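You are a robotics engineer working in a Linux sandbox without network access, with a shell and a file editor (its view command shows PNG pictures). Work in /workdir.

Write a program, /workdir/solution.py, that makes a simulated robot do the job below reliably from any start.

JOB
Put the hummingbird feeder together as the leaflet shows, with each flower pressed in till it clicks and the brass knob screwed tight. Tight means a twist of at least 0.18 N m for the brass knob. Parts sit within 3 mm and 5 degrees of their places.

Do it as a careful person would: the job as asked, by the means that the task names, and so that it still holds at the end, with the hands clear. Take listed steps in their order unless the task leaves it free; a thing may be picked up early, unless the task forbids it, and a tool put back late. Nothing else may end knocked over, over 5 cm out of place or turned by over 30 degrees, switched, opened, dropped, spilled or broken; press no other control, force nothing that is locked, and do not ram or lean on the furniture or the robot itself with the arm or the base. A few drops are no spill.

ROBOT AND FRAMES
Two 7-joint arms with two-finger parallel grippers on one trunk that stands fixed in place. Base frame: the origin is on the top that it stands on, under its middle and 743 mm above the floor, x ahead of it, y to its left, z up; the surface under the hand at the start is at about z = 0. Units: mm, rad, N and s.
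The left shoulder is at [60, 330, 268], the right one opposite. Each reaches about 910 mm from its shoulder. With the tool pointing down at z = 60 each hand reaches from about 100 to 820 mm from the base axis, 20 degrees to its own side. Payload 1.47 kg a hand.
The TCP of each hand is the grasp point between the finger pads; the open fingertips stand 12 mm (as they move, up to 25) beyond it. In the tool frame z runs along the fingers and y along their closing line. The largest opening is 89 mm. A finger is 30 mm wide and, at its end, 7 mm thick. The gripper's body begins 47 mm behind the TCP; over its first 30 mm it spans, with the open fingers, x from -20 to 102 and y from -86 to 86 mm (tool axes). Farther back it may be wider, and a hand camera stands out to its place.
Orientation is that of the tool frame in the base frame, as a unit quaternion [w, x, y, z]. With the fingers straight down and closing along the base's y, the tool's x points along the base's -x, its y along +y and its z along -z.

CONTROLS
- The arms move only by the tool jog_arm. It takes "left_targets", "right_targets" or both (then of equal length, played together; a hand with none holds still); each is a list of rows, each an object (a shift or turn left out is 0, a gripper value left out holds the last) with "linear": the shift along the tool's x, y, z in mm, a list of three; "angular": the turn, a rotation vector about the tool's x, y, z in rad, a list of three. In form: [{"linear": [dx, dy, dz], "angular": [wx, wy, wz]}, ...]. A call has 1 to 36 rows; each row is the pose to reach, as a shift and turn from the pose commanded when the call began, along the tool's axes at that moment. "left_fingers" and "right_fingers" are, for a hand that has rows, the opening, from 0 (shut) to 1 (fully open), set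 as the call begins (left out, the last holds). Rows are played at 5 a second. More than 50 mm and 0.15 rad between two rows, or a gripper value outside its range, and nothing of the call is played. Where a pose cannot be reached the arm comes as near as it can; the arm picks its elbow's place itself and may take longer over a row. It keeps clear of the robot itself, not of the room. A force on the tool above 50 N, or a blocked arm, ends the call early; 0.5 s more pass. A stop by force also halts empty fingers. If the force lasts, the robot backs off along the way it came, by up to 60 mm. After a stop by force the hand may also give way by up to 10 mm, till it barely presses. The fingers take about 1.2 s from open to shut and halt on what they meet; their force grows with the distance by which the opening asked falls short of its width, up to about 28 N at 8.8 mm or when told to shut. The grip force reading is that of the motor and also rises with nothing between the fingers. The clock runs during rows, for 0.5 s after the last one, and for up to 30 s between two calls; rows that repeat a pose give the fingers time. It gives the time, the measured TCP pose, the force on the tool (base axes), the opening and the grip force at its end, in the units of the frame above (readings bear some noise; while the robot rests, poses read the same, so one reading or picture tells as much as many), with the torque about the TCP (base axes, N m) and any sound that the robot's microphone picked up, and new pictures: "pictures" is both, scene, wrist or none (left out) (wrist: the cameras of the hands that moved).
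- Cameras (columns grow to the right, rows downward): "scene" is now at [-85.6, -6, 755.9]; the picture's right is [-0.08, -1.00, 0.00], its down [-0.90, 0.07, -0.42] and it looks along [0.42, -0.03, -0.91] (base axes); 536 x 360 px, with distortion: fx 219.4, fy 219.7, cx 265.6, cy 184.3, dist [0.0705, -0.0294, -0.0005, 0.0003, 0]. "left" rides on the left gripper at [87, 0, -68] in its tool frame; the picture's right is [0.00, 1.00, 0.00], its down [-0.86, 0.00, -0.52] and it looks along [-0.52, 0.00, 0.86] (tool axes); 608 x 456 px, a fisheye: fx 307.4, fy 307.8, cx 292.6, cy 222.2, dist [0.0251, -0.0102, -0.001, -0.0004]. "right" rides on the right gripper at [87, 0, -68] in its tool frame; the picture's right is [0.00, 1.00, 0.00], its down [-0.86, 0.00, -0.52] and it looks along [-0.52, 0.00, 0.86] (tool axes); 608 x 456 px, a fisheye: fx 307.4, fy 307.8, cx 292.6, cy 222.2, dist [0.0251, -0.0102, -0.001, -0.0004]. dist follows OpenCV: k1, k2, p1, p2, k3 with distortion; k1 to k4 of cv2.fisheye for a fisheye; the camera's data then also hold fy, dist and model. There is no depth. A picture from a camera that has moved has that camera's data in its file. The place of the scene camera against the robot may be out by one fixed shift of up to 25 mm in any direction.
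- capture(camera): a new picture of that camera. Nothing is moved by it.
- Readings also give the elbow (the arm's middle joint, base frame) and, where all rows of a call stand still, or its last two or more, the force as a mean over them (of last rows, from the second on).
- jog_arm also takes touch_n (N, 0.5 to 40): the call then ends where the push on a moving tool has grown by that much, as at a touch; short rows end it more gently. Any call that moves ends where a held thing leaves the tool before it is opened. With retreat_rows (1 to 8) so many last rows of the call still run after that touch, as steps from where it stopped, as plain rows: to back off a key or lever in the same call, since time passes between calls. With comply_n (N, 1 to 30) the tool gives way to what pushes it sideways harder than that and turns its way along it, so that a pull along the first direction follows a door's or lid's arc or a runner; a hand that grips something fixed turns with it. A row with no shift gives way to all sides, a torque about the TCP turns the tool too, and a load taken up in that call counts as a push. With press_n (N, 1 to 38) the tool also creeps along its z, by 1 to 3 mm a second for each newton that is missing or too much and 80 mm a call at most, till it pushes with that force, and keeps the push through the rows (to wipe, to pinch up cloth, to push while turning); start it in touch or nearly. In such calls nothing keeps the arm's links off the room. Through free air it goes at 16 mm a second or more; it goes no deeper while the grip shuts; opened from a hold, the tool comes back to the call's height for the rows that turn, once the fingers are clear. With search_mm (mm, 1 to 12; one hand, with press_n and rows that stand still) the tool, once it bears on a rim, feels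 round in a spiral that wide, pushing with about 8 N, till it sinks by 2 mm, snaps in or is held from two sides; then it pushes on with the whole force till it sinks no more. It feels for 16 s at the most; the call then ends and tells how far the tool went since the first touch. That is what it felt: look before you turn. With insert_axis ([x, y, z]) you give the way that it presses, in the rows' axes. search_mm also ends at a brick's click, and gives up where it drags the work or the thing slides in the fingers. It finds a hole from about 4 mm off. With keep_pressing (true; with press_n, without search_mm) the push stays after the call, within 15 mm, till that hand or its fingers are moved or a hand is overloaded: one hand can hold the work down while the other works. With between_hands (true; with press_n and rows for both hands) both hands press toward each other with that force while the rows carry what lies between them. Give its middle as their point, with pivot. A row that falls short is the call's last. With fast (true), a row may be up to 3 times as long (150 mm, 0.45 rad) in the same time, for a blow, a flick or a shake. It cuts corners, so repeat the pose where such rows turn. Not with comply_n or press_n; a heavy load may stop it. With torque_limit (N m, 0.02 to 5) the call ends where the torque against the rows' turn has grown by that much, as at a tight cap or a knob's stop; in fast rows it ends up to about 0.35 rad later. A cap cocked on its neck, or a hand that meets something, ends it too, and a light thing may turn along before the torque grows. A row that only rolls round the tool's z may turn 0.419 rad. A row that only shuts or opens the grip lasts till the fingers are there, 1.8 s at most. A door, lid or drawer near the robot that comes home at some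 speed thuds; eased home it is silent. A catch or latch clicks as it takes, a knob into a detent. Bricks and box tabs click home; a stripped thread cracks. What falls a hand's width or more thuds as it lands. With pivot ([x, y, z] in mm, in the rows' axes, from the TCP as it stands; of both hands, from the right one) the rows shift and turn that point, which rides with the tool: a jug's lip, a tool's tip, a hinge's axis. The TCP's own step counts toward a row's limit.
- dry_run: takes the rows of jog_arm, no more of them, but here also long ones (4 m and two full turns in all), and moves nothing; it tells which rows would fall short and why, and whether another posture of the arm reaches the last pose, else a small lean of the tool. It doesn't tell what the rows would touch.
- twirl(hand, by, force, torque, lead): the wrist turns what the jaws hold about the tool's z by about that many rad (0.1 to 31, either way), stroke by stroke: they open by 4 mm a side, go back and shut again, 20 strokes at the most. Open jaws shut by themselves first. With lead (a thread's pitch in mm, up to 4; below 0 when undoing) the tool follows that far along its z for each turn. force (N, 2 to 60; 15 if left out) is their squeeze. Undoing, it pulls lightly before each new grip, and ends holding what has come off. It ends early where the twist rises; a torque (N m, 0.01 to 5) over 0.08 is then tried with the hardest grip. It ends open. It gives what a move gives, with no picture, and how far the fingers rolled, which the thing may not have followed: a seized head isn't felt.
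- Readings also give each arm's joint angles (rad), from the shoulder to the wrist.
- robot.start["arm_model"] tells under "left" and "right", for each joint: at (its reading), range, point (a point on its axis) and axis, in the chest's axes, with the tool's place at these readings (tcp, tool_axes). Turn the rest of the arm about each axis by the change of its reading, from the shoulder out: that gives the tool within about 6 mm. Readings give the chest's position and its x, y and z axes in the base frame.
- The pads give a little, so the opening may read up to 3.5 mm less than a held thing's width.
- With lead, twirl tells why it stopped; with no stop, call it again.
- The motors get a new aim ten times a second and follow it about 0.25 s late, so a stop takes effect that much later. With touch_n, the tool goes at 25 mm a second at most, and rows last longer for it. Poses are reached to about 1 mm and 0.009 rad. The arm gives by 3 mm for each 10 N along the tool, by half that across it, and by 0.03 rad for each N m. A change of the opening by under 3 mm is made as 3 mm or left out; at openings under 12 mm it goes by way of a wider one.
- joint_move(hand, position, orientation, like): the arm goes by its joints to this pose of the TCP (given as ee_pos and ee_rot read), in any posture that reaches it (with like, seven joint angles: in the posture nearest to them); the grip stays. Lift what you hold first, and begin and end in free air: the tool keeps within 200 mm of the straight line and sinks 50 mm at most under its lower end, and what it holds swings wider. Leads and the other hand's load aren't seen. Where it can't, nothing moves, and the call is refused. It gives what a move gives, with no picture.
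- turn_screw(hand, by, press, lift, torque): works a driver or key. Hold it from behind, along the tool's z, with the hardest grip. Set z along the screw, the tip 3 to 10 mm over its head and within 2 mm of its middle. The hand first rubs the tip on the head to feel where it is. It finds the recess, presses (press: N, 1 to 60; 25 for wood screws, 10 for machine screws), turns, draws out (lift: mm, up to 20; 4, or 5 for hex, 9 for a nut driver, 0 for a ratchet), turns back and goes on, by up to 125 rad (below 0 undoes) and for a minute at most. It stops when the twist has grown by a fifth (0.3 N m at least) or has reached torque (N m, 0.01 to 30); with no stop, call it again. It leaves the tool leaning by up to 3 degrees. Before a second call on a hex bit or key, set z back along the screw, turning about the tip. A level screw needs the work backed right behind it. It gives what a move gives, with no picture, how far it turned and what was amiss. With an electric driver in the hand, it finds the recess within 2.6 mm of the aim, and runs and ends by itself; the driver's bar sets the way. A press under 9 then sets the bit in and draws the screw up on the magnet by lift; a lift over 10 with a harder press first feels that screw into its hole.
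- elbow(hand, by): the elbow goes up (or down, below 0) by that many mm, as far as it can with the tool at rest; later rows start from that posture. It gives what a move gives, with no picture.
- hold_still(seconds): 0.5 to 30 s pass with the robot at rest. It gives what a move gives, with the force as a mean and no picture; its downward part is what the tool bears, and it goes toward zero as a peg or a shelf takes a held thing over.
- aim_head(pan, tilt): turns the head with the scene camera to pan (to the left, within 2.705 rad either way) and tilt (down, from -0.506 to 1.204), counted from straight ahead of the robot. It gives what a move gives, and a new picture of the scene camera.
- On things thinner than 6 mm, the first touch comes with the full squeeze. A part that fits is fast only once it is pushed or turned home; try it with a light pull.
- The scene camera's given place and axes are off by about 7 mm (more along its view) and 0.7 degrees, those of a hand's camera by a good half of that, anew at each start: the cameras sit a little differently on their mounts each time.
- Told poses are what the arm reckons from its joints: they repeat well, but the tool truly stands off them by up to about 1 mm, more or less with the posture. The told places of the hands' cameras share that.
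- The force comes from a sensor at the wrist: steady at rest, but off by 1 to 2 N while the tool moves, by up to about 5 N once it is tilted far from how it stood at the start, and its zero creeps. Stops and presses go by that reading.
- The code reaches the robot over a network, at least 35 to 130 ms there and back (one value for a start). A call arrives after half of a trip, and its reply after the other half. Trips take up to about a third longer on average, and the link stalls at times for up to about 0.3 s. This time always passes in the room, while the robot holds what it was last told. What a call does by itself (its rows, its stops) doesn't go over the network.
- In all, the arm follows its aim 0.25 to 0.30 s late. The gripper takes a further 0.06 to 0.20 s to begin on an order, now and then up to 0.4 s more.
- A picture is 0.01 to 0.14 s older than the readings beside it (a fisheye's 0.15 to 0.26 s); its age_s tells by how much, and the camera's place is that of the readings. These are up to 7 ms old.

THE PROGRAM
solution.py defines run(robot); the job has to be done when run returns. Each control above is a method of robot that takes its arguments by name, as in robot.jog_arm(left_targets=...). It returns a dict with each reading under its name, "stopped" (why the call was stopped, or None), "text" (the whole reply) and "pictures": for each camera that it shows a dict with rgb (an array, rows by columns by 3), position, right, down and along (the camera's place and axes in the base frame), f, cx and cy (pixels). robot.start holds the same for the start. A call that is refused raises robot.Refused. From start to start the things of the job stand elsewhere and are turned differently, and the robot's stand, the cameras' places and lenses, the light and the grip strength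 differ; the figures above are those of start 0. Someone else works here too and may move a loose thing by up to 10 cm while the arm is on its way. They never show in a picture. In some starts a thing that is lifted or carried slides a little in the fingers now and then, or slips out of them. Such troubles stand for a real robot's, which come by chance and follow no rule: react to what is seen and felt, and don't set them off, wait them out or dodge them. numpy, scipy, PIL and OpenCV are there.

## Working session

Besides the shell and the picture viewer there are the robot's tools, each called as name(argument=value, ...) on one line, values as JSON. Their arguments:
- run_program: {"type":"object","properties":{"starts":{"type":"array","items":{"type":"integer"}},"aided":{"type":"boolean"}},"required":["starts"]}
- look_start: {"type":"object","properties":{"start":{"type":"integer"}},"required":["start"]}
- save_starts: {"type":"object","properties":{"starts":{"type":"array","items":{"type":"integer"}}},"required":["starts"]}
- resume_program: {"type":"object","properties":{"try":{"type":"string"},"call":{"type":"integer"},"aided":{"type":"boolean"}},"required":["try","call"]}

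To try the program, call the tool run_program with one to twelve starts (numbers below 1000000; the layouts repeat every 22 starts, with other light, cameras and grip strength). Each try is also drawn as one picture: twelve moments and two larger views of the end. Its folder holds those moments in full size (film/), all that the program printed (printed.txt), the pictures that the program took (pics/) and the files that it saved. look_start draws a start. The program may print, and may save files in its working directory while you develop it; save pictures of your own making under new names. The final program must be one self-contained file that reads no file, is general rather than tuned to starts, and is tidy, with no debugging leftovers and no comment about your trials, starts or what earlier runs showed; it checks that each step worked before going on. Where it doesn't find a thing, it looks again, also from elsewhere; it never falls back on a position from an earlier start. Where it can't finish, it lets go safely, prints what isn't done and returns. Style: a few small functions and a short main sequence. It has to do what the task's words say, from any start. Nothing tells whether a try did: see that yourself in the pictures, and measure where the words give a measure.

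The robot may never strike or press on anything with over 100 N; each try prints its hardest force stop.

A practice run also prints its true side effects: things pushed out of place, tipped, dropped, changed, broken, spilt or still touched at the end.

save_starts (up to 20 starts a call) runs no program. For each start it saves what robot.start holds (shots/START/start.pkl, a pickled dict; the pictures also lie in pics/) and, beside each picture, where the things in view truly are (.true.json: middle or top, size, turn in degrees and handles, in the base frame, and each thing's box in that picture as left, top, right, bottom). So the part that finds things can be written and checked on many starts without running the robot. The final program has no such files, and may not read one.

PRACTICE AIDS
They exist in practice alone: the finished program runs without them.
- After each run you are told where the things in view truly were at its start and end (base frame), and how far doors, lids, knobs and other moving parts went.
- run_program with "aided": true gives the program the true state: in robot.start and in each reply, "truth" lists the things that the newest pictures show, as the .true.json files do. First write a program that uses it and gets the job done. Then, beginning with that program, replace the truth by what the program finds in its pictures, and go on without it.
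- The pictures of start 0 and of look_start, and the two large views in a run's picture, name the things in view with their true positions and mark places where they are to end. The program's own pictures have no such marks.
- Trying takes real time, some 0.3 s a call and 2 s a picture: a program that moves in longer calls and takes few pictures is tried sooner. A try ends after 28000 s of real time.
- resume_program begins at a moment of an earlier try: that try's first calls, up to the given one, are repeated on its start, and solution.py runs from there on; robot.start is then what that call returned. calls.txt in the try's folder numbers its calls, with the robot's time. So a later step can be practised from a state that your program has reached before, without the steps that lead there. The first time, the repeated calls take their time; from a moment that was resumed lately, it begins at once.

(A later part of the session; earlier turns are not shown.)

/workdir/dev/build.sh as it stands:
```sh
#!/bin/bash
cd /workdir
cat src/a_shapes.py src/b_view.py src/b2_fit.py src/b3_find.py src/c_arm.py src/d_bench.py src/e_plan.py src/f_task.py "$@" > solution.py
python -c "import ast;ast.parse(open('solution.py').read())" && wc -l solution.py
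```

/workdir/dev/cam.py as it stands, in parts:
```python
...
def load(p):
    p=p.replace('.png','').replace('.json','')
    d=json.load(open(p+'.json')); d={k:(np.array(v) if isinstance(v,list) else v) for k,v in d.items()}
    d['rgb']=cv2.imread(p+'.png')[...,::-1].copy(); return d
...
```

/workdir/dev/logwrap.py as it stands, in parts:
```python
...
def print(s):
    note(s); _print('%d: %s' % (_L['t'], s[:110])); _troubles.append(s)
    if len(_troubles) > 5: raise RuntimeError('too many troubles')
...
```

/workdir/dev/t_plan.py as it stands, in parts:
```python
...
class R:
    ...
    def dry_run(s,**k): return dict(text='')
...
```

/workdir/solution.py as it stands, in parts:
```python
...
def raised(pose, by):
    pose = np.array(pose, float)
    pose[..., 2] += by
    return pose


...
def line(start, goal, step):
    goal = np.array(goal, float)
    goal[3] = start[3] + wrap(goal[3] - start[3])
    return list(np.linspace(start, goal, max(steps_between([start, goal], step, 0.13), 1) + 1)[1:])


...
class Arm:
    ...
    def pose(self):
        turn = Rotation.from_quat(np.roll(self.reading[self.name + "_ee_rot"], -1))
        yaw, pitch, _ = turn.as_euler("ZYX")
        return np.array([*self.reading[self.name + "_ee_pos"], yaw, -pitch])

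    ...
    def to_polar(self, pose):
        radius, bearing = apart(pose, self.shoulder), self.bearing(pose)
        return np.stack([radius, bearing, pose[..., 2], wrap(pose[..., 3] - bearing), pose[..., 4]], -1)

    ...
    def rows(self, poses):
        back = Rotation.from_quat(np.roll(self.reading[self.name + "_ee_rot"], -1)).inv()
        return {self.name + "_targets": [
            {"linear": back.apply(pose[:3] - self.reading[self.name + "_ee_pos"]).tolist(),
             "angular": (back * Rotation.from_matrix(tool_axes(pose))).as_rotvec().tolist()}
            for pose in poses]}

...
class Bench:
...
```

run_program(starts=[220,221,223,224,226,227,228,229,233,236,238,239], aided=false)

```text
start 220: the program ran to its end; ended at 711 s after 434 calls; force stops 0; side effects: none; picture: runs/021_start220/film.png
truly, at the start (base frame, mm): feeder foot middle [149.0, -95.0, 84.0], turned 5.0 degrees; ant moat middle [453.0, 131.0, 17.0], turned 56.0 degrees; nectar basin middle [251.0, 106.0, 17.0], turned 166.0 degrees; feeder cover middle [258.0, -325.0, 17.0], turned -30.0 degrees; feeder flower middle [439.0, 361.0, 13.0], turned 46.0 degrees; feeder flower middle [101.0, 227.0, 13.0], turned -128.0 degrees; feeder flower middle [222.0, 400.0, 13.0], turned 61.0 degrees; feeder flower middle [360.0, 366.0, 13.0], turned -69.0 degrees; feeder flower middle [351.0, -106.0, 13.0], turned -28.0 degrees; feeder flower middle [453.0, 262.0, 13.0], turned 42.0 degrees; brass knob middle [270.0, -538.0, 13.0], turned 104.0 degrees; leaflet middle [523.0, -231.0, 133.0], turned -88.0 degrees; flower holder middle [270.0, 265.0, 9.0], turned -90.0 degrees
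truly, at the end (base frame, mm): feeder foot middle [149.0, -95.0, 84.0], turned 4.0 degrees; ant moat middle [150.0, -95.0, 75.0], turned 2.0 degrees; nectar basin middle [150.0, -95.0, 109.0], turned 134.0 degrees; feeder cover middle [150.0, -95.0, 137.0], turned 34.0 degrees; feeder flower middle [108.0, -123.0, 134.0], turned 95.0 degrees; feeder flower middle [195.0, -117.0, 134.0], turned -90.0 degrees; feeder flower middle [191.0, -67.0, 134.0], turned -76.0 degrees; feeder flower middle [153.0, -145.0, 134.0], turned -6.0 degrees; feeder flower middle [146.0, -45.0, 134.0], turned -51.0 degrees; feeder flower middle [105.0, -73.0, 134.0], turned 52.0 degrees; brass knob middle [149.0, -95.0, 166.0], turned -166.0 degrees; leaflet middle [523.0, -231.0, 133.0], turned -88.0 degrees; flower holder middle [270.0, 265.0, 9.0], turned -90.0 degrees
Done.

start 221: the program ran to its end; ended at 1051 s after 612 calls; force stops 0; side effects: none; picture: runs/021_start221/film.png
truly, at the start (base frame, mm): feeder foot middle [299.0, -346.0, 84.0], turned 136.0 degrees; ant moat middle [433.0, -99.0, 17.0], turned 178.0 degrees; nectar basin middle [298.0, -108.0, 17.0], turned -95.0 degrees; feeder cover middle [328.0, -595.0, 17.0], turned 174.0 degrees; feeder flower middle [133.0, -69.0, 13.0], turned 163.0 degrees; feeder flower middle [115.0, 57.0, 13.0], turned 63.0 degrees; feeder flower middle [506.0, 82.0, 13.0], turned 85.0 degrees; feeder flower middle [120.0, 156.0, 13.0], turned -20.0 degrees; feeder flower middle [183.0, 163.0, 13.0], turned 90.0 degrees; feeder flower middle [421.0, -168.0, 13.0], turned -49.0 degrees; brass knob middle [144.0, -667.0, 13.0], turned 122.0 degrees; flower holder middle [320.0, 65.0, 9.0], turned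 -90.0 degrees; leaflet middle [610.0, -270.0, 133.0], turned -93.0 degrees
truly, at the end (base frame, mm): feeder foot middle [299.0, -346.0, 84.0], turned 135.0 degrees; nectar basin middle [299.0, -346.0, 109.0], turned -154.0 degrees; feeder cover middle [299.0, -346.0, 137.0], turned -157.0 degrees; feeder flower middle [339.0, -377.0, 134.0], turned 68.0 degrees; feeder flower middle [253.0, -366.0, 134.0], turned 10.0 degrees; feeder flower middle [305.0, -297.0, 134.0], turned 105.0 degrees; feeder flower middle [259.0, -316.0, 134.0], turned 156.0 degrees; feeder flower middle [345.0, -327.0, 134.0], turned 4.0 degrees; feeder flower middle [293.0, -396.0, 134.0], turned -1.0 degrees; brass knob middle [299.0, -346.0, 166.0], turned 168.0 degrees
A step failed: the flower slipped out of the fingers.
A step failed: the flower slipped out of the fingers.
Done.

start 223: the program ran to its end; ended at 1272 s after 709 calls; force stops 0; side effects: none; picture: runs/021_start223/film.png
truly, at the start (base frame, mm): feeder foot middle [201.0, -184.0, 84.0], turned 171.0 degrees; ant moat middle [348.0, -195.0, 17.0], turned -138.0 degrees; nectar basin middle [285.0, 26.0, 17.0], turned -85.0 degrees; feeder cover middle [350.0, -392.0, 17.0], turned 84.0 degrees; feeder flower middle [457.0, 132.0, 13.0], turned -3.0 degrees; feeder flower middle [309.0, 320.0, 13.0], turned 117.0 degrees; feeder flower middle [111.0, 187.0, 13.0], turned 100.0 degrees; feeder flower middle [571.0, 173.0, 13.0], turned -175.0 degrees; feeder flower middle [143.0, 52.0, 13.0], turned -60.0 degrees; feeder flower middle [482.0, 21.0, 13.0], turned 110.0 degrees; brass knob middle [150.0, -481.0, 13.0], turned -29.0 degrees; leaflet middle [617.0, -111.0,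 133.0], turned -89.0 degrees; flower holder middle [320.0, 215.0, 9.0], turned -90.0 degrees
truly, at the end (base frame, mm): feeder foot middle [201.0, -184.0, 84.0], turned 171.0 degrees; nectar basin middle [201.0, -183.0, 109.0], turned -48.0 degrees; feeder cover middle [201.0, -183.0, 137.0], turned 143.0 degrees; feeder flower middle [155.0, -203.0, 134.0], turned 14.0 degrees; feeder flower middle [161.0, -153.0, 134.0], turned 16.0 degrees; feeder flower middle [241.0, -214.0, 134.0], turned 118.0 degrees; feeder flower middle [247.0, -164.0, 134.0], turned 141.0 degrees; feeder flower middle [195.0, -233.0, 134.0], turned 152.0 degrees; feeder flower middle [207.0, -134.0, 134.0], turned 113.0 degrees; brass knob middle [201.0, -184.0, 166.0], turned 36.0 degrees; flower holder middle [320.0, 215.0, 9.0], turned -90.0 degrees
A step failed: stopped in row 4 (left hand): the arm was blocked (arm near the other arm); the commanded pose is now the measured one.
A step failed: the fingers missed the flower.
A step failed: the flower slipped out of the fingers.
Done.

start 224: the program ran to its end; ended at 746 s after 408 calls; force stops 0; side effects: none; picture: runs/021_start224/film.png
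truly, at the start (base frame, mm): feeder foot middle [561.0, -96.0, 84.0], turned -84.0 degrees; ant moat middle [506.0, 91.0, 17.0], turned -24.0 degrees; nectar basin middle [346.0, -32.0, 17.0], turned 171.0 degrees; feeder cover middle [764.0, -15.0, 17.0], turned -7.0 degrees; feeder flower middle [289.0, -201.0, 13.0], turned 25.0 degrees; feeder flower middle [345.0, 289.0, 13.0], turned 129.0 degrees; feeder flower middle [105.0, -143.0, 13.0], turned -71.0 degrees; feeder flower middle [241.0, 178.0, 13.0], turned 128.0 degrees; feeder flower middle [82.0, -91.0, 13.0], turned -92.0 degrees; feeder flower middle [118.0, 168.0, 13.0], turned 28.0 degrees; brass knob middle [789.0, -161.0, 13.0], turned -127.0 degrees; leaflet middle [598.0, 283.0, 133.0], turned -1.0 degrees; flower holder middle [185.0, 20.0, 9.0], turned 0.0 degrees
truly, at the end (base frame, mm): feeder foot middle [561.0, -96.0, 84.0], turned -84.0 degrees; ant moat middle [561.0, -96.0, 75.0], turned -42.0 degrees; nectar basin middle [561.0, -97.0, 109.0], turned 142.0 degrees; feeder cover middle [561.0, -96.0, 137.0], turned -11.0 degrees; feeder flower middle [528.0, -134.0, 134.0], turned 34.0 degrees; feeder flower middle [610.0, -106.0, 134.0], turned -20.0 degrees; feeder flower middle [512.0, -87.0, 134.0], turned -132.0 degrees; feeder flower middle [545.0, -49.0, 134.0], turned 151.0 degrees; feeder flower middle [577.0, -144.0, 134.0], turned -81.0 degrees; feeder flower middle [594.0, -59.0, 134.0], turned -27.0 degrees; brass knob middle [561.0, -96.0, 166.0], turned -113.0 degrees; leaflet middle [598.0, 283.0, 133.0], turned -1.0 degrees
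Done.

start 226: the program ran to its end; ended at 723 s after 411 calls; force stops 0; side effects: none; picture: runs/021_start226/film.png
truly, at the start (base frame, mm): feeder foot middle [307.0, -234.0, 84.0], turned -87.0 degrees; ant moat middle [442.0, -156.0, 17.0], turned 27.0 degrees; nectar basin middle [290.0, -50.0, 17.0], turned -90.0 degrees; feeder cover middle [239.0, -463.0, 17.0], turned -100.0 degrees; feeder flower middle [456.0, -76.0, 13.0], turned -123.0 degrees; feeder flower middle [97.0, 141.0, 13.0], turned -90.0 degrees; feeder flower middle [153.0, -55.0, 13.0], turned -34.0 degrees; feeder flower middle [481.0, 27.0, 13.0], turned 69.0 degrees; feeder flower middle [407.0, 24.0, 13.0], turned 29.0 degrees; feeder flower middle [455.0, 134.0, 13.0], turned -34.0 degrees; brass knob middle [267.0, -652.0, 13.0], turned 18.0 degrees; flower holder middle [320.0, 115.0, 9.0], turned -90.0 degrees; leaflet middle [617.0, -269.0, 133.0], turned -89.0 degrees
truly, at the end (base frame, mm): feeder foot middle [307.0, -234.0, 84.0], turned -87.0 degrees; nectar basin middle [307.0, -234.0, 109.0], turned -114.0 degrees; feeder cover middle [307.0, -233.0, 137.0], turned -37.0 degrees; feeder flower middle [354.0, -214.0, 134.0], turned -128.0 degrees; feeder flower middle [261.0, -253.0, 134.0], turned -25.0 degrees; feeder flower middle [268.0, -203.0, 134.0], turned -9.0 degrees; feeder flower middle [347.0, -264.0, 134.0], turned 18.0 degrees; feeder flower middle [301.0, -283.0, 134.0], turned 4.0 degrees; feeder flower middle [314.0, -184.0, 134.0], turned -23.0 degrees; brass knob middle [307.0, -234.0, 166.0], turned 68.0 degrees; flower holder middle [320.0, 115.0, 9.0], turned -90.0 degrees
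Done.

start 227: the program ran to its end; ended at 657 s after 373 calls; force stops 0; side effects: none; picture: runs/021_start227/film.png
truly, at the start (base frame, mm): feeder foot middle [350.0, -251.0, 84.0], turned 83.0 degrees; ant moat middle [522.0, 127.0, 17.0], turned 111.0 degrees; nectar basin middle [132.0, -110.0, 17.0], turned -89.0 degrees; feeder cover middle [241.0, -459.0, 17.0], turned -89.0 degrees; feeder flower middle [301.0, -24.0, 13.0], turned -172.0 degrees; feeder flower middle [390.0, -111.0, 13.0], turned 144.0 degrees; feeder flower middle [497.0, -30.0, 13.0], turned 105.0 degrees; feeder flower middle [388.0, -17.0, 13.0], turned 87.0 degrees; feeder flower middle [181.0, 76.0, 13.0], turned -168.0 degrees; feeder flower middle [446.0, 104.0, 13.0], turned -62.0 degrees; brass knob middle [292.0, -652.0, 13.0], turned -24.0 degrees; flower holder middle [320.0, 115.0, 9.0], turned -90.0 degrees; leaflet middle [628.0, -286.0, 133.0], turned -87.0 degrees
truly, at the end (base frame, mm): feeder foot middle [350.0, -251.0, 84.0], turned 83.0 degrees; ant moat middle [350.0, -251.0, 75.0], turned 84.0 degrees; nectar basin middle [350.0, -251.0, 109.0], turned -148.0 degrees; feeder cover middle [350.0, -251.0, 137.0], turned -43.0 degrees; feeder flower middle [314.0, -217.0, 134.0], turned 115.0 degrees; feeder flower middle [398.0, -236.0, 134.0], turned 119.0 degrees; feeder flower middle [362.0, -202.0, 134.0], turned 122.0 degrees; feeder flower middle [339.0, -299.0, 134.0], turned 96.0 degrees; feeder flower middle [303.0, -265.0, 134.0], turned 105.0 degrees; feeder flower middle [387.0, -285.0, 134.0], turned -89.0 degrees; brass knob middle [350.0, -251.0, 166.0], turned 16.0 degrees
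Done.

start 228: the program ran to its end; ended at 762 s after 448 calls; force stops 0; side effects: none; picture: runs/021_start228/film.png
truly, at the start (base frame, mm): feeder foot middle [301.0, -256.0, 84.0], turned -93.0 degrees; ant moat middle [107.0, -207.0, 17.0], turned -50.0 degrees; nectar basin middle [329.0, -55.0, 17.0], turned -57.0 degrees; feeder cover middle [407.0, -496.0, 17.0], turned 74.0 degrees; feeder flower middle [150.0, 43.0, 13.0], turned -150.0 degrees; feeder flower middle [522.0, 144.0, 13.0], turned 169.0 degrees; feeder flower middle [550.0, 91.0, 13.0], turned 88.0 degrees; feeder flower middle [414.0, 214.0, 13.0], turned 121.0 degrees; feeder flower middle [142.0, -68.0, 13.0], turned -172.0 degrees; feeder flower middle [483.0, 68.0, 13.0], turned -125.0 degrees; brass knob middle [251.0, -401.0, 13.0], turned 48.0 degrees; leaflet middle [641.0, -187.0, 133.0], turned -90.0 degrees; flower holder middle [320.0, 115.0, 9.0], turned -90.0 degrees
truly, at the end (base frame, mm): feeder foot middle [301.0, -256.0, 84.0], turned -93.0 degrees; nectar basin middle [301.0, -256.0, 109.0], turned -87.0 degrees; feeder cover middle [301.0, -257.0, 137.0], turned 116.0 degrees; feeder flower middle [251.0, -253.0, 134.0], turned 166.0 degrees; feeder flower middle [329.0, -215.0, 134.0], turned 144.0 degrees; feeder flower middle [273.0, -298.0, 134.0], turned 51.0 degrees; feeder flower middle [323.0, -302.0, 134.0], turned 156.0 degrees; feeder flower middle [351.0, -260.0, 134.0], turned 128.0 degrees; feeder flower middle [279.0, -212.0, 134.0], turned -148.0 degrees; brass knob middle [301.0, -256.0, 166.0], turned 103.0 degrees; flower holder middle [320.0, 115.0, 9.0], turned -90.0 degrees
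Done.

start 229: the program ran to its end; ended at 742 s after 422 calls; force stops 0; side effects: none; picture: runs/021_start229/film.png
truly, at the start (base frame, mm): feeder foot middle [307.0, -252.0, 84.0], turned 174.0 degrees; ant moat middle [448.0, -304.0, 17.0], turned -111.0 degrees; nectar basin middle [286.0, -60.0, 17.0], turned -93.0 degrees; feeder cover middle [322.0, -458.0, 17.0], turned 91.0 degrees; feeder flower middle [546.0, 98.0, 13.0], turned -59.0 degrees; feeder flower middle [57.0, 99.0, 13.0], turned -68.0 degrees; feeder flower middle [128.0, 168.0, 13.0], turned -158.0 degrees; feeder flower middle [426.0, -81.0, 13.0], turned 83.0 degrees; feeder flower middle [309.0, 284.0, 13.0], turned 110.0 degrees; feeder flower middle [108.0, -220.0, 13.0], turned 48.0 degrees; brass knob middle [263.0, -679.0, 13.0], turned 20.0 degrees; leaflet middle [612.0, -327.0, 133.0], turned -93.0 degrees; flower holder middle [320.0, 115.0, 9.0], turned -90.0 degrees
truly, at the end (base frame, mm): feeder foot middle [307.0, -252.0, 84.0], turned 174.0 degrees; ant moat middle [307.0, -251.0, 75.0], turned -120.0 degrees; nectar basin middle [307.0, -252.0, 109.0], turned -131.0 degrees; feeder cover middle [307.0, -252.0, 137.0], turned 130.0 degrees; feeder flower middle [275.0, -213.0, 134.0], turned -106.0 degrees; feeder flower middle [258.0, -260.0, 134.0], turned -32.0 degrees; feeder flower middle [324.0, -205.0, 134.0], turned -169.0 degrees; feeder flower middle [290.0, -299.0, 134.0], turned 93.0 degrees; feeder flower middle [339.0, -290.0, 134.0], turned 17.0 degrees; feeder flower middle [356.0, -243.0, 134.0], turned -4.0 degrees; brass knob middle [307.0, -252.0, 166.0], turned 71.0 degrees; flower holder middle [320.0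, 115.0, 9.0], turned -90.0 degrees
Done.

start 233: the program ran to its end; ended at 782 s after 448 calls; force stops 0; side effects: none; picture: runs/021_start233/film.png
truly, at the start (base frame, mm): feeder foot middle [247.0, -339.0, 84.0], turned -178.0 degrees; ant moat middle [341.0, -123.0, 17.0], turned 72.0 degrees; nectar basin middle [107.0, -149.0, 17.0], turned 166.0 degrees; feeder cover middle [176.0, -584.0, 17.0], turned 65.0 degrees; feeder flower middle [111.0, 36.0, 13.0], turned -137.0 degrees; feeder flower middle [465.0, -80.0, 13.0], turned 95.0 degrees; feeder flower middle [236.0, 162.0, 13.0], turned -113.0 degrees; feeder flower middle [512.0, 94.0, 13.0], turned 150.0 degrees; feeder flower middle [327.0, -218.0, 13.0], turned -37.0 degrees; feeder flower middle [302.0, -36.0, 13.0], turned -47.0 degrees; brass knob middle [362.0, -746.0, 13.0], turned 134.0 degrees; leaflet middle [586.0, -434.0, 133.0], turned -86.0 degrees; flower holder middle [320.0, 65.0, 9.0], turned -90.0 degrees
truly, at the end (base frame, mm): feeder foot middle [247.0, -339.0, 84.0], turned -178.0 degrees; ant moat middle [247.0, -338.0, 75.0], turned 22.0 degrees; nectar basin middle [247.0, -338.0, 109.0], turned 91.0 degrees; feeder cover middle [247.0, -339.0, 137.0], turned 130.0 degrees; feeder flower middle [265.0, -292.0, 134.0], turned -141.0 degrees; feeder flower middle [297.0, -330.0, 134.0], turned -60.0 degrees; feeder flower middle [215.0, -300.0, 134.0], turned -128.0 degrees
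A step failed: no brass knob was found.
Done.

start 236: the program ran to its end; ended at 721 s after 447 calls; force stops 0; side effects: none; picture: runs/021_start236/film.png
truly, at the start (base frame, mm): feeder foot middle [198.0, -164.0, 84.0], turned 178.0 degrees; ant moat middle [88.0, 42.0, 17.0], turned -93.0 degrees; nectar basin middle [388.0, -153.0, 17.0], turned -64.0 degrees; feeder cover middle [290.0, -401.0, 17.0], turned -102.0 degrees; feeder flower middle [226.0, -13.0, 13.0], turned 119.0 degrees; feeder flower middle [462.0, 324.0, 13.0], turned -173.0 degrees; feeder flower middle [268.0, 85.0, 13.0], turned -149.0 degrees; feeder flower middle [365.0, 312.0, 13.0], turned -85.0 degrees; feeder flower middle [449.0, 198.0, 13.0], turned 30.0 degrees; feeder flower middle [455.0, 74.0, 13.0], turned 156.0 degrees; brass knob middle [345.0, -575.0, 13.0], turned -19.0 degrees; leaflet middle [621.0, -263.0, 133.0], turned -85.0 degrees; flower holder middle [320.0, 215.0, 9.0], turned -90.0 degrees
truly, at the end (base frame, mm): feeder foot middle [198.0, -164.0, 84.0], turned 178.0 degrees; ant moat middle [198.0, -164.0, 75.0], turned 128.0 degrees; nectar basin middle [198.0, -164.0, 109.0], turned -87.0 degrees; feeder cover middle [199.0, -164.0, 137.0], turned -38.0 degrees; feeder flower middle [245.0, -146.0, 134.0], turned 127.0 degrees; feeder flower middle [152.0, -183.0, 134.0], turned -130.0 degrees; feeder flower middle [159.0, -133.0, 134.0], turned -170.0 degrees; feeder flower middle [238.0, -195.0, 134.0], turned -81.0 degrees; feeder flower middle [206.0, -115.0, 134.0], turned 54.0 degrees; feeder flower middle [191.0, -214.0, 134.0], turned 174.0 degrees; brass knob middle [198.0, -164.0, 166.0], turned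 53.0 degrees; flower holder middle [320.0, 215.0, 9.0], turned -90.0 degrees; leaflet middle [621.0, -263.0, 133.0], turned -85.0 degrees
Done.

start 238: the program ran to its end; ended at 676 s after 387 calls; force stops 0; side effects: none; picture: runs/021_start238/film.png
truly, at the start (base frame, mm): feeder foot middle [410.0, -137.0, 84.0], turned 18.0 degrees; ant moat middle [411.0, -361.0, 17.0], turned 112.0 degrees; nectar basin middle [165.0, -120.0, 17.0], turned -142.0 degrees; feeder cover middle [232.0, -393.0, 17.0], turned -84.0 degrees; feeder flower middle [220.0, 18.0, 13.0], turned 113.0 degrees; feeder flower middle [420.0, 13.0, 13.0], turned 107.0 degrees; feeder flower middle [335.0, 63.0, 13.0], turned 30.0 degrees; feeder flower middle [112.0, 215.0, 13.0], turned -115.0 degrees; feeder flower middle [564.0, 272.0, 13.0], turned -173.0 degrees; feeder flower middle [359.0, 5.0, 13.0], turned -171.0 degrees; brass knob middle [369.0, -433.0, 13.0], turned -157.0 degrees; flower holder middle [320.0, 215.0, 9.0], turned -90.0 degrees; leaflet middle [636.0, -111.0, 133.0], turned -93.0 degrees
truly, at the end (base frame, mm): feeder foot middle [410.0, -137.0, 84.0], turned 18.0 degrees; nectar basin middle [411.0, -137.0, 109.0], turned -174.0 degrees; feeder cover middle [410.0, -136.0, 137.0], turned -38.0 degrees; feeder flower middle [449.0, -167.0, 134.0], turned -22.0 degrees; feeder flower middle [364.0, -155.0, 134.0], turned 94.0 degrees; feeder flower middle [371.0, -105.0, 134.0], turned 3.0 degrees; feeder flower middle [403.0, -186.0, 134.0], turned 32.0 degrees; feeder flower middle [417.0, -87.0, 134.0], turned 131.0 degrees; feeder flower middle [457.0, -118.0, 134.0], turned 168.0 degrees; brass knob middle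 [410.0, -137.0, 166.0], turned -131.0 degrees; flower holder middle [320.0, 215.0, 9.0], turned -90.0 degrees
Done.

start 239: the program ran to its end; ended at 819 s after 492 calls; force stops 0; side effects: none; picture: runs/021_start239/film.png
truly, at the start (base frame, mm): feeder foot middle [311.0, -201.0, 84.0], turned 110.0 degrees; ant moat middle [446.0, 3.0, 17.0], turned -131.0 degrees; nectar basin middle [305.0, 30.0, 17.0], turned -83.0 degrees; feeder cover middle [420.0, -506.0, 17.0], turned 22.0 degrees; feeder flower middle [468.0, 228.0, 13.0], turned 68.0 degrees; feeder flower middle [464.0, 157.0, 13.0], turned -29.0 degrees; feeder flower middle [217.0, 390.0, 13.0], turned 70.0 degrees; feeder flower middle [163.0, -198.0, 13.0], turned -119.0 degrees; feeder flower middle [418.0, 330.0, 13.0], turned 108.0 degrees; feeder flower middle [100.0, 143.0, 13.0], turned -39.0 degrees; brass knob middle [454.0, -208.0, 13.0], turned -96.0 degrees; leaflet middle [611.0, -98.0, 133.0], turned -89.0 degrees; flower holder middle [320.0, 215.0, 9.0], turned -90.0 degrees
truly, at the end (base frame, mm): feeder foot middle [277.0, -256.0, 84.0], turned 111.0 degrees; nectar basin middle [277.0, -256.0, 109.0], turned -123.0 degrees; feeder cover middle [278.0, -256.0, 137.0], turned 63.0 degrees; feeder flower middle [300.0, -211.0, 134.0], turned 54.0 degrees; feeder flower middle [255.0, -300.0, 134.0], turned -33.0 degrees; feeder flower middle [228.0, -258.0, 134.0], turned 14.0 degrees; feeder flower middle [328.0, -253.0, 134.0], turned 146.0 degrees; feeder flower middle [305.0, -298.0, 134.0], turned 20.0 degrees; feeder flower middle [250.0, -214.0, 134.0], turned -38.0 degrees; brass knob middle [277.0, -256.0, 166.0], turned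 -148.0 degrees; flower holder middle [320.0, 215.0, 9.0], turned -90.0 degrees
A step failed: the feeder is not as it was.
Done.
```

```bash
cd /workdir; ls runs/021_start233/pics | tail -4; grep -n -i "blocked" runs/021_start223/calls.txt | head; head -5 runs/021_start223/calls.txt | cut -c1-300; grep -c twirl runs/021_*/calls.txt
```

```text
452_right.json
452_right.png
491_right.json
491_right.png
1 1.6 s jog_arm
2 3.0 s joint_move
3 4.7 s joint_move
4 6.3 s joint_move
5 8.2 s joint_move
runs/021_start220/calls.txt:14
runs/021_start221/calls.txt:14
runs/021_start223/calls.txt:14
runs/021_start224/calls.txt:14
runs/021_start226/calls.txt:14
runs/021_start227/calls.txt:14
runs/021_start228/calls.txt:14
runs/021_start229/calls.txt:14
runs/021_start233/calls.txt:14
runs/021_start236/calls.txt:14
runs/021_start238/calls.txt:14
runs/021_start239/calls.txt:14
```

View /workdir/runs/021_start233/film.png

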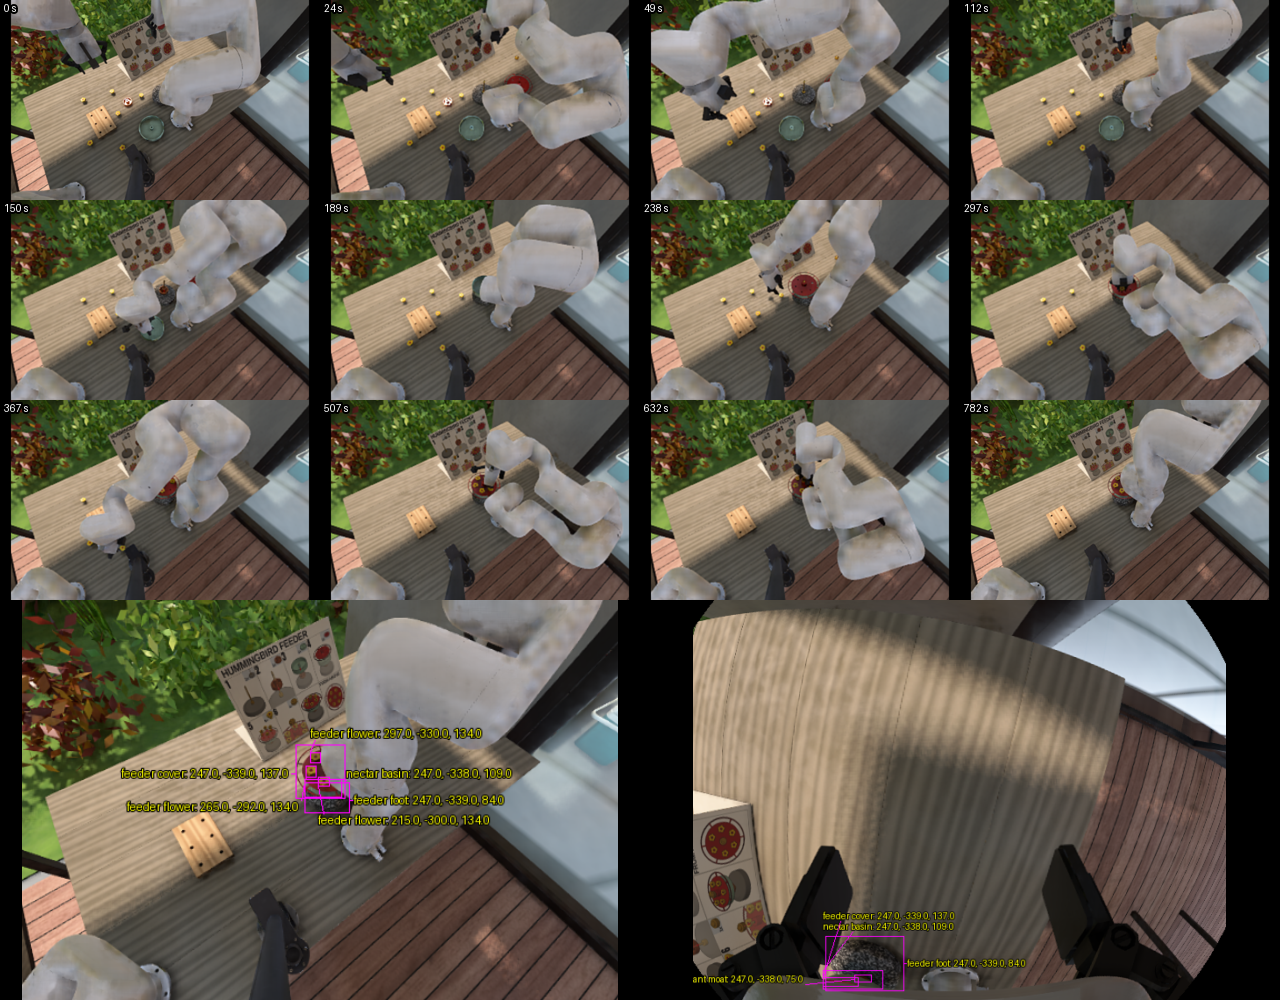

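View /workdir/runs/021_start233/pics/491_right.png

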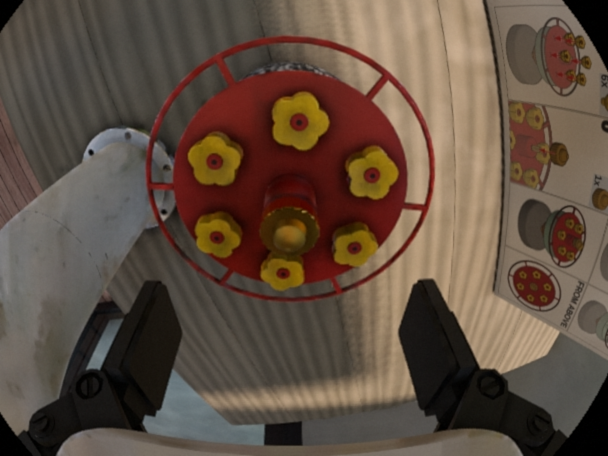

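```bash
cd /workdir; python - <<'EOF'
import json,glob,numpy as np
for f in sorted(glob.glob('runs/021_start223/pics/*.json')):
    j=json.load(open(f));print(f[22:-5],np.round(j['position']),np.round(j['along'],2),end=' | ')
EOF
echo; awk '{printf "%s:%s:%s ", $1, $2, substr($4,1,3)}' runs/021_start223/calls.txt | cut -c1-5200
```

```text
/000_left [421.  92. 348.] [ 0.52  0.   -0.86] | /000_right [ 280. -283.  423.] [ 0.51  0.   -0.86] | /000_scene [-87. -23. 757.] [ 0.42 -0.13 -0.9 ] | /018_left [594.  72. 414.] [ 0.05 -0.03 -1.  ] | /023_left [306. -97. 373.] [-0.36  0.37 -0.86] | /026_left [482.  69. 381.] [-0.41  0.13 -0.9 ] | /031_left [479. 393. 405.] [-0.05 -0.   -1.  ] | /037_left [292. 454. 404.] [-0.03 -0.09 -1.  ] | /044_right [594. -74. 414.] [ 0.05  0.03 -1.  ] | /049_right [306.  97. 373.] [-0.36 -0.37 -0.86] | /053_right [483. -70. 380.] [-0.41 -0.13 -0.9 ] | /057_right [ 480. -394.  406.] [-0.04  0.   -1.  ] | /063_right [ 292. -455.  403.] [-0.03  0.09 -1.  ] | /079_left [ 391. -270.  185.] [-0.25  0.46 -0.85] | /089_left [ 266. -234.  300.] [-0.14  0.5  -0.86] | /110_left [617. 112. 410.] [-0.02  0.03 -1.  ] | /115_left [323. -97. 364.] [-0.24  0.54 -0.81] | /118_left [499.  79. 373.] [-0.41  0.31 -0.86] | /123_left [480. 417. 401.] [-0.14  0.02 -0.99] | /128_left [302. 476. 398.] [-0.11 -0.14 -0.98] | /136_right [ 617. -114.  412.] [-0.02 -0.02 -1.  ] | /141_right [323.  96. 364.] [-0.24 -0.54 -0.81] | /144_right [499. -81. 373.] [-0.41 -0.3  -0.86] | /148_right [ 480. -417.  402.] [-0.13 -0.03 -0.99] | /154_right [ 302. -478.  399.] [-0.12  0.14 -0.98] | /183_left [336. -44. 176.] [-0.3   0.42 -0.86] | /196_left [ 257. -110.  291.] [-0.49  0.16 -0.86] | /205_left [ 284. -210.  300.] [-0.49  0.16 -0.85] | /218_right [ 436. -411.  176.] [-0.51  0.11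 -0.85] | /230_right [ 348. -236.  290.] [-0.36 -0.37 -0.86] | /239_right [ 262. -122.  299.] [-0.38 -0.38 -0.84] | /249_left [149. -36. 171.] [-0.03  0.52 -0.85] | /260_left [565.  37. 417.] [ 0.13 -0.02 -0.99] | /264_left [283. -90. 378.] [-0.39  0.22 -0.89] | /268_left [458.  61. 386.] [-0.36  0.01 -0.93] | /271_left [472. 367. 408.] [ 0.03  0.01 -1.  ] | /275_left [284. 429. 407.] [-0.   -0.01 -1.  ] | /283_right [565. -38. 417.] [ 0.12  0.02 -0.99] | /288_right [284.  89. 379.] [-0.39 -0.22 -0.89] | /291_right [457. -62. 386.] [-0.36  0.   -0.93] | /294_right [ 472. -369.  408.] [ 0.03 -0.01 -1.  ] | /298_right [ 285. -430.  406.] [-0.    0.02 -1.  ] | /302_right [ 328. -577.  409.] [ 0.01 -0.03 -1.  ] | /315_left [489. -64. 172.] [-0.04  0.52 -0.86] | /329_left [ 252. -248.  286.] [-0.03  0.52 -0.86] | /341_left [ 214. -220.  301.] [-0.03  0.51 -0.86] | /348_left [153.  75. 149.] [-0.24  0.67 -0.7 ] | /357_left [ 292. -234.  265.] [-0.38  0.6  -0.7 ] | /369_left [ 288. -295.  276.] [-0.38  0.6  -0.7 ] | /385_right [516. 196. 173.] [-0.34 -0.39 -0.86] | /397_right [ 284. -176.  286.] [-0.4  -0.33 -0.86] | /409_right [ 219. -144.  301.] [-0.39 -0.33 -0.86] | /422_left [637. 229. 172.] [-0.4  -0.33 -0.86] | /436_left [ 277. -152.  286.] [-0.51  0.11 -0.86] | /447_left [ 334. -187.  300.] [-0.51  0.11 -0.85] | /469_left [397. 318. 172.] [-0.52  0.02 -0.85] | /483_left [584.  59. 415.] [ 0.08 -0.03 -1.  ] | /488_left [300. -95. 375.] [-0.38  0.31 -0.87] | /491_left [474.  66. 382.] [-0.4   0.08 -0.91] | /494_left [476. 383. 407.] [-0.01 -0.   -1.  ] | /498_left [289. 446. 404.] [-0.01 -0.06 -1.  ] | /505_right [585. -60. 415.] [ 0.08  0.03 -1.  ] | /509_right [300.  95. 375.] [-0.38 -0.31 -0.87] | /512_right [474. -66. 383.] [-0.4  -0.08 -0.91] | /515_right [ 477. -384.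  407.] [-0.02  0.   -1.  ] | /520_right [ 289. -446.  405.] [-0.02  0.06 -1.  ] | /532_left [114.  26. 177.] [ 0.37 -0.36 -0.85] | /543_left [288.  24. 141.] [-0.63 -0.33 -0.7 ] | /560_left [ 152. -164.  329.] [ 0.05 -0.21 -0.98] | /573_left [ 165. -156.  342.] [ 0.05 -0.25 -0.97] | /582_left [293. -72. 141.] [-0.41  0.58 -0.7 ] | /616_right [401.   4. 178.] [-0.31 -0.42 -0.86] | /624_right [350. -65. 192.] [ 0.03 -0.04 -1.  ] | /641_right [400.   7. 177.] [-0.38 -0.34 -0.86] | /648_right [334. -50. 193.] [ 0.02 -0.04 -1.  ] | /664_right [207. -45. 238.] [-0.38 -0.78 -0.49] | /675_right [ 240. -137.  249.] [-0.38 -0.78 -0.49] | /682_right [ 210. -586.  144.] [-0.36  0.61 -0.7 ] | /708_left [ 402. -134.  166.] [-0.31  0.42 -0.86] | /720_left [ 265. -236.  280.] [-0.14  0.5  -0.86] | /759_left [ 266. -132.  304.] [-0.38 -0.3  -0.87] | 
1:1.6:jog 2:3.0:joi 3:4.7:joi 4:6.3:joi 5:8.2:joi 6:9.3:joi 7:10.4:hol 8:11.5:joi 9:12.8:joi 10:14.1:joi 11:15.4:joi 12:16.8:joi 13:18.5:joi 14:19.6:hol 15:19.7:cap 16:21.3:joi 17:22.5:joi 18:23.5:hol 19:23.6:cap 20:25.8:joi 21:26.9:hol 22:26.9:cap 23:29.4:joi 24:31.1:joi 25:32.2:hol 26:32.3:cap 27:33.8:joi 28:35.3:joi 29:36.3:joi 30:37.4:hol 31:37.4:cap 32:39.2:joi 33:40.7:joi 34:41.8:hol 35:44.2:joi 36:45.2:hol 37:45.3:cap 38:46.9:joi 39:48.7:joi 40:49.8:hol 41:49.9:cap 42:51.2:joi 43:52.3:hol 44:52.4:cap 45:54.1:joi 46:55.0:joi 47:56.1:hol 48:56.1:cap 49:57.6:joi 50:59.1:joi 51:60.1:joi 52:61.2:hol 53:61.4:cap 54:92.8:joi 55:94.3:joi 56:95.4:hol 57:95.4:dry 58:95.5:dry 59:97.4:jog 60:98.7:joi 61:100.1:joi 62:101.6:joi 63:103.7:joi 64:104.8:joi 65:105.9:hol 66:106.0:cap 67:108.1:jog 68:111.3:jog 69:112.7:jog 70:114.1:jog 71:116.1:joi 72:117.4:joi 73:118.5:hol 74:118.6:cap 75:120.3:jog 76:121.3:jog 77:123.6:jog 78:128.4:jog 79:129.6:jog 80:140.4:jog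 81:141.8:jog 82:142.8:jog 83:144.0:jog 84:144.8:jog 85:145.8:jog 86:147.3:joi 87:148.9:joi 88:150.8:joi 89:152.9:joi 90:154.7:joi 91:155.8:hol 92:155.9:cap 93:157.2:joi 94:159.1:joi 95:160.2:hol 96:160.3:cap 97:162.4:joi 98:163.5:hol 99:163.6:cap 100:165.9:joi 101:166.8:joi 102:167.9:hol 103:168.0:cap 104:169.4:joi 105:171.7:joi 106:172.6:joi 107:173.7:hol 108:173.8:cap 109:175.3:joi 110:176.4:hol 111:178.5:joi 112:180.1:joi 113:181.9:joi 114:183.0:hol 115:183.0:cap 116:184.4:joi 117:185.5:joi 118:186.6:hol 119:186.7:cap 120:188.1:joi 121:189.2:hol 122:189.2:cap 123:190.9:joi 124:192.6:joi 125:193.7:hol 126:193.8:cap 127:195.2:joi 128:196.6:joi 129:198.4:joi 130:199.4:hol 131:199.5:cap 132:230.9:joi 133:232.8:joi 134:233.9:hol 135:234.0:dry 136:234.1:dry 137:234.2:dry 138:234.2:dry 139:234.4:dry 140:234.5:dry 141:234.6:dry 142:234.7:dry 143:234.7:dry 144:234.8:dry 145:234.9:dry 146:235.2:dry 147:235.2:dry 148:235.3:dry 149:235.4:dry 150:235.5:dry 151:235.6:dry 152:235.8:dry 153:237.2:jog 154:238.6:joi 155:240.8:joi 156:242.1:joi 157:243.1:hol 158:243.2:cap 159:245.2:jog 160:248.4:jog 161:249.6:jog 162:251.1:jog 163:252.3:joi 164:253.6:joi 165:254.9:joi 166:255.9:joi 167:257.2:joi 168:258.2:joi 169:259.2:hol 170:259.3:cap 171:261.0:jog 172:262.1:jog 173:265.9:jog 174:271.0:jog 175:271.8:jog 176:272.9:jog 177:274.7:jog 178:274.8:cap 179:276.7:joi 180:278.0:joi 181:279.3:joi 182:280.2:joi 183:281.3:hol 184:281.5:dry 185:281.6:dry 186:283.4:jog 187:284.4:joi 188:285.5:joi 189:286.5:hol 190:286.6:cap 191:287.8:jog 192:291.1:jog 193:292.4:jog 194:293.8:jog 195:295.1:joi 196:296.4:joi 197:297.7:joi 198:299.1:joi 199:300.2:joi 200:301.2:hol 201:301.3:cap 202:303.6:jog 203:304.6:jog 204:309.1:jog 205:328.5:jog 206:330.3:jog 207:331.3:jog 208:332.9:jog 209:333.0:cap 210:336.1:joi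 211:337.2:hol 212:337.2:dry 213:337.3:dry 214:338.7:jog 215:340.1:joi 216:341.7:joi 217:342.7:joi 218:343.8:hol 219:343.9:cap 220:345.8:jog 221:349.1:jog 222:350.4:jog 223:351.8:jog 224:353.2:jog 225:354.6:jog 226:355.8:joi 227:357.5:joi 228:358.5:hol 229:358.6:cap 230:360.1:joi 231:361.2:joi 232:362.3:hol 233:362.4:cap 234:363.8:joi 235:364.8:hol 236:364.9:cap 237:366.6:joi 238:367.7:hol 239:367.9:cap 240:369.5:joi 241:370.7:joi 242:371.7:hol 243:371.8:cap 244:373.3:joi 245:374.8:joi 246:376.1:joi 247:377.2:hol 248:378.7:joi 249:380.7:joi 250:381.8:hol 251:381.8:cap 252:384.1:joi 253:385.3:joi 254:386.4:hol 255:386.4:cap 256:388.6:joi 257:389.7:hol 258:389.8:cap 259:392.2:joi 260:393.3:hol 261:393.4:cap 262:395.0:joi 263:396.2:joi 264:397.2:hol 265:397.3:cap 266:398.6:joi 267:400.1:joi 268:401.2:hol 269:401.2:cap 270:426.4:joi 271:427.5:joi 272:428.6:hol 273:428.6:dry 274:428.7:dry 275:430.1:jog 276:431.4:joi 277:432.7:joi 278:434.8:joi 279:436.1:joi 280:437.2:hol 281:437.2:cap 282:440.1:jog 283:443.4:jog 284:444.8:jog 285:446.2:jog 286:447.8:joi 287:449.0:joi 288:450.1:joi 289:451.4:joi 290:452.3:joi 291:454.4:joi 292:455.7:joi 293:456.7:hol 294:456.8:cap 295:458.4:jog 296:460.4:jog 297:463.5:jog 298:464.9:jog 299:465.9:jog 300:467.5:jog 301:469.7:jog 302:471.6:jog 303:472.6:jog 304:474.8:jog 305:474.9:cap 306:475.4:dry 307:475.5:dry 308:477.1:jog 309:478.7:joi 310:479.9:joi 311:481.0:hol 312:481.1:cap 313:483.1:jog 314:486.3:jog 315:487.7:jog 316:489.1:jog 317:491.2:joi 318:492.7:joi 319:494.2:joi 320:495.2:hol 321:495.3:cap 322:496.8:jog 323:498.0:jog 324:501.1:jog 325:502.4:jog 326:503.4:jog 327:505.6:jog 328:508.0:jog 329:509.8:jog 330:510.9:jog 331:513.1:jog 332:513.1:cap 333:514.8:joi 334:516.1:joi 335:517.4:joi 336:518.8:joi 337:519.9:joi 338:521.0:hol 339:521.1:dry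 340:521.1:dry 341:522.5:jog 342:524.9:joi 343:527.2:joi 344:528.9:joi 345:530.2:joi 346:531.3:hol 347:531.4:cap 348:533.5:jog 349:536.7:jog 350:538.1:jog 351:539.7:jog 352:541.4:joi 353:543.4:joi 354:544.5:joi 355:545.7:joi 356:547.0:joi 357:548.3:joi 358:549.4:hol 359:549.5:cap 360:551.2:jog 361:552.4:jog 362:555.6:jog 363:556.5:jog 364:557.5:jog 365:558.9:jog 366:561.1:jog 367:562.9:jog 368:563.9:jog 369:566.2:jog 370:566.2:cap 371:568.0:joi 372:569.5:joi 373:570.5:joi 374:571.6:hol 375:571.7:dry 376:571.8:dry 377:573.1:jog 378:574.4:joi 379:576.5:joi 380:577.8:joi 381:579.2:joi 382:580.2:hol 383:580.3:cap 384:582.4:jo
```

```bash
cd /workdir; cp solution.py dev/final_021.py; cat > /tmp/probe.py <<'EOF'

def run(robot):
    np.set_printoptions(precision=2, suppress=True)
    def show(r):
        print({k: v for k, v in r.items() if k.split('_')[-1] in ('pos', 'angles', 'elbow', 'force') and 'grasp' not in k}, r.get('stopped'))
    b = Bench(robot); a = b.arms[0]; show(robot.start)
    print(a.to_polar(a.pose), b.arms[1].to_polar(b.arms[1].pose))
    g = raised(a.pose, 233 - a.pose[2])
    print(robot.dry_run(**a.rows(line(a.pose, g, 20)))['text'][:300])
    for z in np.arange(a.pose[2] + 20, 245, 20):
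        r = robot.jog_arm(**a.rows([raised(a.pose, z - a.pose[2])] * 2)); a.reading = r
        print(z, r['left_ee_pos'], r['left_force'], r['left_joint angles'], r['left_elbow'], r['right_ee_pos'], r['right_elbow'], [l for l in r['text'].splitlines() if 'arm' in l])
EOF
dev/build.sh /tmp/probe.py
```

```text
1442 solution.py
```

resume_program(try="021_start223", call=82)

```text
start 223: the program ran to its end; ended at 147 s after 5 calls; force stops 0; side effects: none; picture: runs/022_start223/film.png
truly, at the start (base frame, mm): feeder foot middle [201.0, -184.0, 84.0], turned 171.0 degrees; ant moat middle [348.0, -195.0, 17.0], turned -138.0 degrees; nectar basin middle [285.0, 26.0, 17.0], turned -85.0 degrees; feeder cover middle [350.0, -392.0, 17.0], turned 84.0 degrees; feeder flower middle [457.0, 132.0, 13.0], turned -3.0 degrees; feeder flower middle [309.0, 320.0, 13.0], turned 117.0 degrees; feeder flower middle [111.0, 187.0, 13.0], turned 100.0 degrees; feeder flower middle [571.0, 173.0, 13.0], turned -175.0 degrees; feeder flower middle [143.0, 52.0, 13.0], turned -60.0 degrees; feeder flower middle [482.0, 21.0, 13.0], turned 110.0 degrees; brass knob middle [150.0, -481.0, 13.0], turned -29.0 degrees; leaflet middle [617.0, -111.0, 133.0], turned -89.0 degrees; flower holder middle [320.0, 215.0, 9.0], turned -90.0 degrees
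truly, at the end (base frame, mm): feeder foot middle [201.0, -184.0, 84.0], turned 171.0 degrees; ant moat middle [201.0, -183.0, 75.0], turned -142.0 degrees; nectar basin middle [285.0, 26.0, 17.0], turned -85.0 degrees; feeder cover middle [350.0, -392.0, 17.0], turned 84.0 degrees; feeder flower middle [457.0, 132.0, 13.0], turned -3.0 degrees; feeder flower middle [309.0, 320.0, 13.0], turned 117.0 degrees; feeder flower middle [111.0, 187.0, 13.0], turned 100.0 degrees; feeder flower middle [571.0, 173.0, 13.0], turned -175.0 degrees; feeder flower middle [143.0, 52.0, 13.0], turned -60.0 degrees; feeder flower middle [482.0, 21.0, 13.0], turned 110.0 degrees; brass knob middle [150.0, -481.0, 13.0], turned -29.0 degrees; leaflet middle [617.0, -111.0, 133.0], turned -89.0 degrees
{'left_ee_pos': [201.0, -184.8, 148.1], 'left_force': [-0.1, -0.1, -0.1], 'left_elbow': [104.1, 206.1, 535.0], 'right_ee_pos': [280.0, -534.5, 304.7], 'right_force': [-0.2, -0.2, -0.1], 'right_elbow': [-84.9, -199.8, 493.0]} None
[533.76  -1.3  148.1    0.     0.02] [300.37  -0.75 304.7   -0.     0.3 ]
every row is in reach
168.1 [201.2, -185.2, 168.8] [0.0, 0.0, -0.2] [1.171, 0.258, 0.145, 1.899, -0.049, 0.969, 0.037] [101.9, 212.1, 538.0] [280.0, -534.5, 304.7] [-84.9, -199.8, 493.0] []
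188.1 [200.9, -184.5, 188.0] [0.2, -0.1, -0.1] [1.168, 0.236, 0.15, 1.873, -0.044, 1.019, 0.033] [100.0, 218.0, 541.0] [280.0, -534.5, 304.7] [-84.9, -199.8, 493.0] []
208.1 [201.7, -184.1, 207.5] [-0.1, -0.2, -0.5] [1.159, 0.215, 0.154, 1.841, -0.03, 1.068, 0.019] [98.1, 223.0, 543.0] [280.0, -534.5, 304.7] [-84.9, -199.8, 493.0] []
228.1 [201.8, -184.1, 228.2] [-0.1, 0.0, 0.0] [1.159, 0.199, 0.157, 1.803, -0.035, 1.122, 0.024] [96.1, 226.8, 545.0] [280.0, -534.5, 304.7] [-84.9, -199.8, 493.0] []
```

```bash
cd /workdir; cat > /tmp/probe.py <<'EOF'

def run(robot):
    np.set_printoptions(precision=2, suppress=True)
    b = Bench(robot); a = b.arms[0]
    def show(r): print(r['clock'], r['left_ee_pos'], r['left_force'], r['left_joint angles'], r['left_elbow'], r['right_ee_pos'], r['right_elbow'], [l for l in r['text'].splitlines() if 'arm' in l])
    show(robot.start); print(robot.start['right_joint angles'])
    p0 = a.pose
    for step in (35, 35, 20):
        g = raised(a.pose, 233 - a.pose[2])
        r = robot.jog_arm(**a.rows(line(a.pose, g, step) + [g] * 3), left_fingers=1.0); a.reading = r; show(r)
        r = robot.hold_still(seconds=1); a.reading = r; show(r)
        r = robot.jog_arm(**a.rows(line(a.pose, raised(p0, 5), 20) + [raised(p0, 5)])); a.reading = r; show(r)
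EOF
dev/build.sh /tmp/probe.py; W=230 dev/tr 19 55 "" 1 8 2; grep -h -B1 "blocked" runs/01[6-9]*/dev.txt runs/020*/dev.txt | cut -c1-250 | head -20
```

```text
1442 solution.py
== 55
#468 l 2 [210.4 -288.1 185.3] w 0.0 
#469 l 8 fingers=1.0 [210.5 -288.2 185.5] w 48.8 
#470 fit cover [256.52 -308.85 144. 0.03 0. 0.2] 0.60 v [46] TRUE [257.0, -309.0, 137.0] tilt 0 yaw -143.0
#470 INSTALLED flower
#470 REFUSED joint_move it found no way there; nothing moved
#471 l 1 [210.7 -288. 186.3] F [-1.4 0.5 1.4] w 88.8 
#471 REFUSED joint_move it found no way there; nothing moved
#472 l 2 [210.6 -288. 186.3] F [-1.1 0.7 1.6] w 88.8 
#472 A step failed: the left hand did not get where it was sent.
#473 l 1 fingers=1 [210.6 -288. 186.3] F [-1.1 0.7 1.7] w 88.8 
#474 l 4 [210.6 -288. 186.3] w 88.8 
 488.8 #239    . r twi 0 by=25 force=25 torque=0.25 lead=1.25 [ 299.4 -346.   189.5] F [-0.4 -0.2 -0.3] w 88.4 fingers rolled: 10.123 | strokes: 4
 527.1 #240    . r twi 0 by=25 force=25 torque=0.25 lead=1.25 [ 300.  -345.   189.7] F [-0.3 -0.6 -0.1] w 88.4 stops so far: 1 | stopped: the arm was blocked (arm near the robot's body); the commanded pose is now the measured one | fingers rolled: 2.
--
 617.7 #376    . elbow {'hand': 'left', 'by': 13.59936518541349} [226.9, 415.1, 500.1] [205.0, 411.9, 515.0] None
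 621.0 #377    . l jog 12  [334.9 -13.9  99.1] F [-0.2  0.2  2.7] w 28.8 the left forearm leant on something, up to 46 N | hardest press of base, trunk or arm so far: 43 N | stops so far: 1 | stopped in row 11 (left hand): the arm was blocked (forear
 621.0 #377 A step failed: stopped in row 11 (left hand): the arm was blocked (forearm on something outside); the commanded pose is now the measured one.
```

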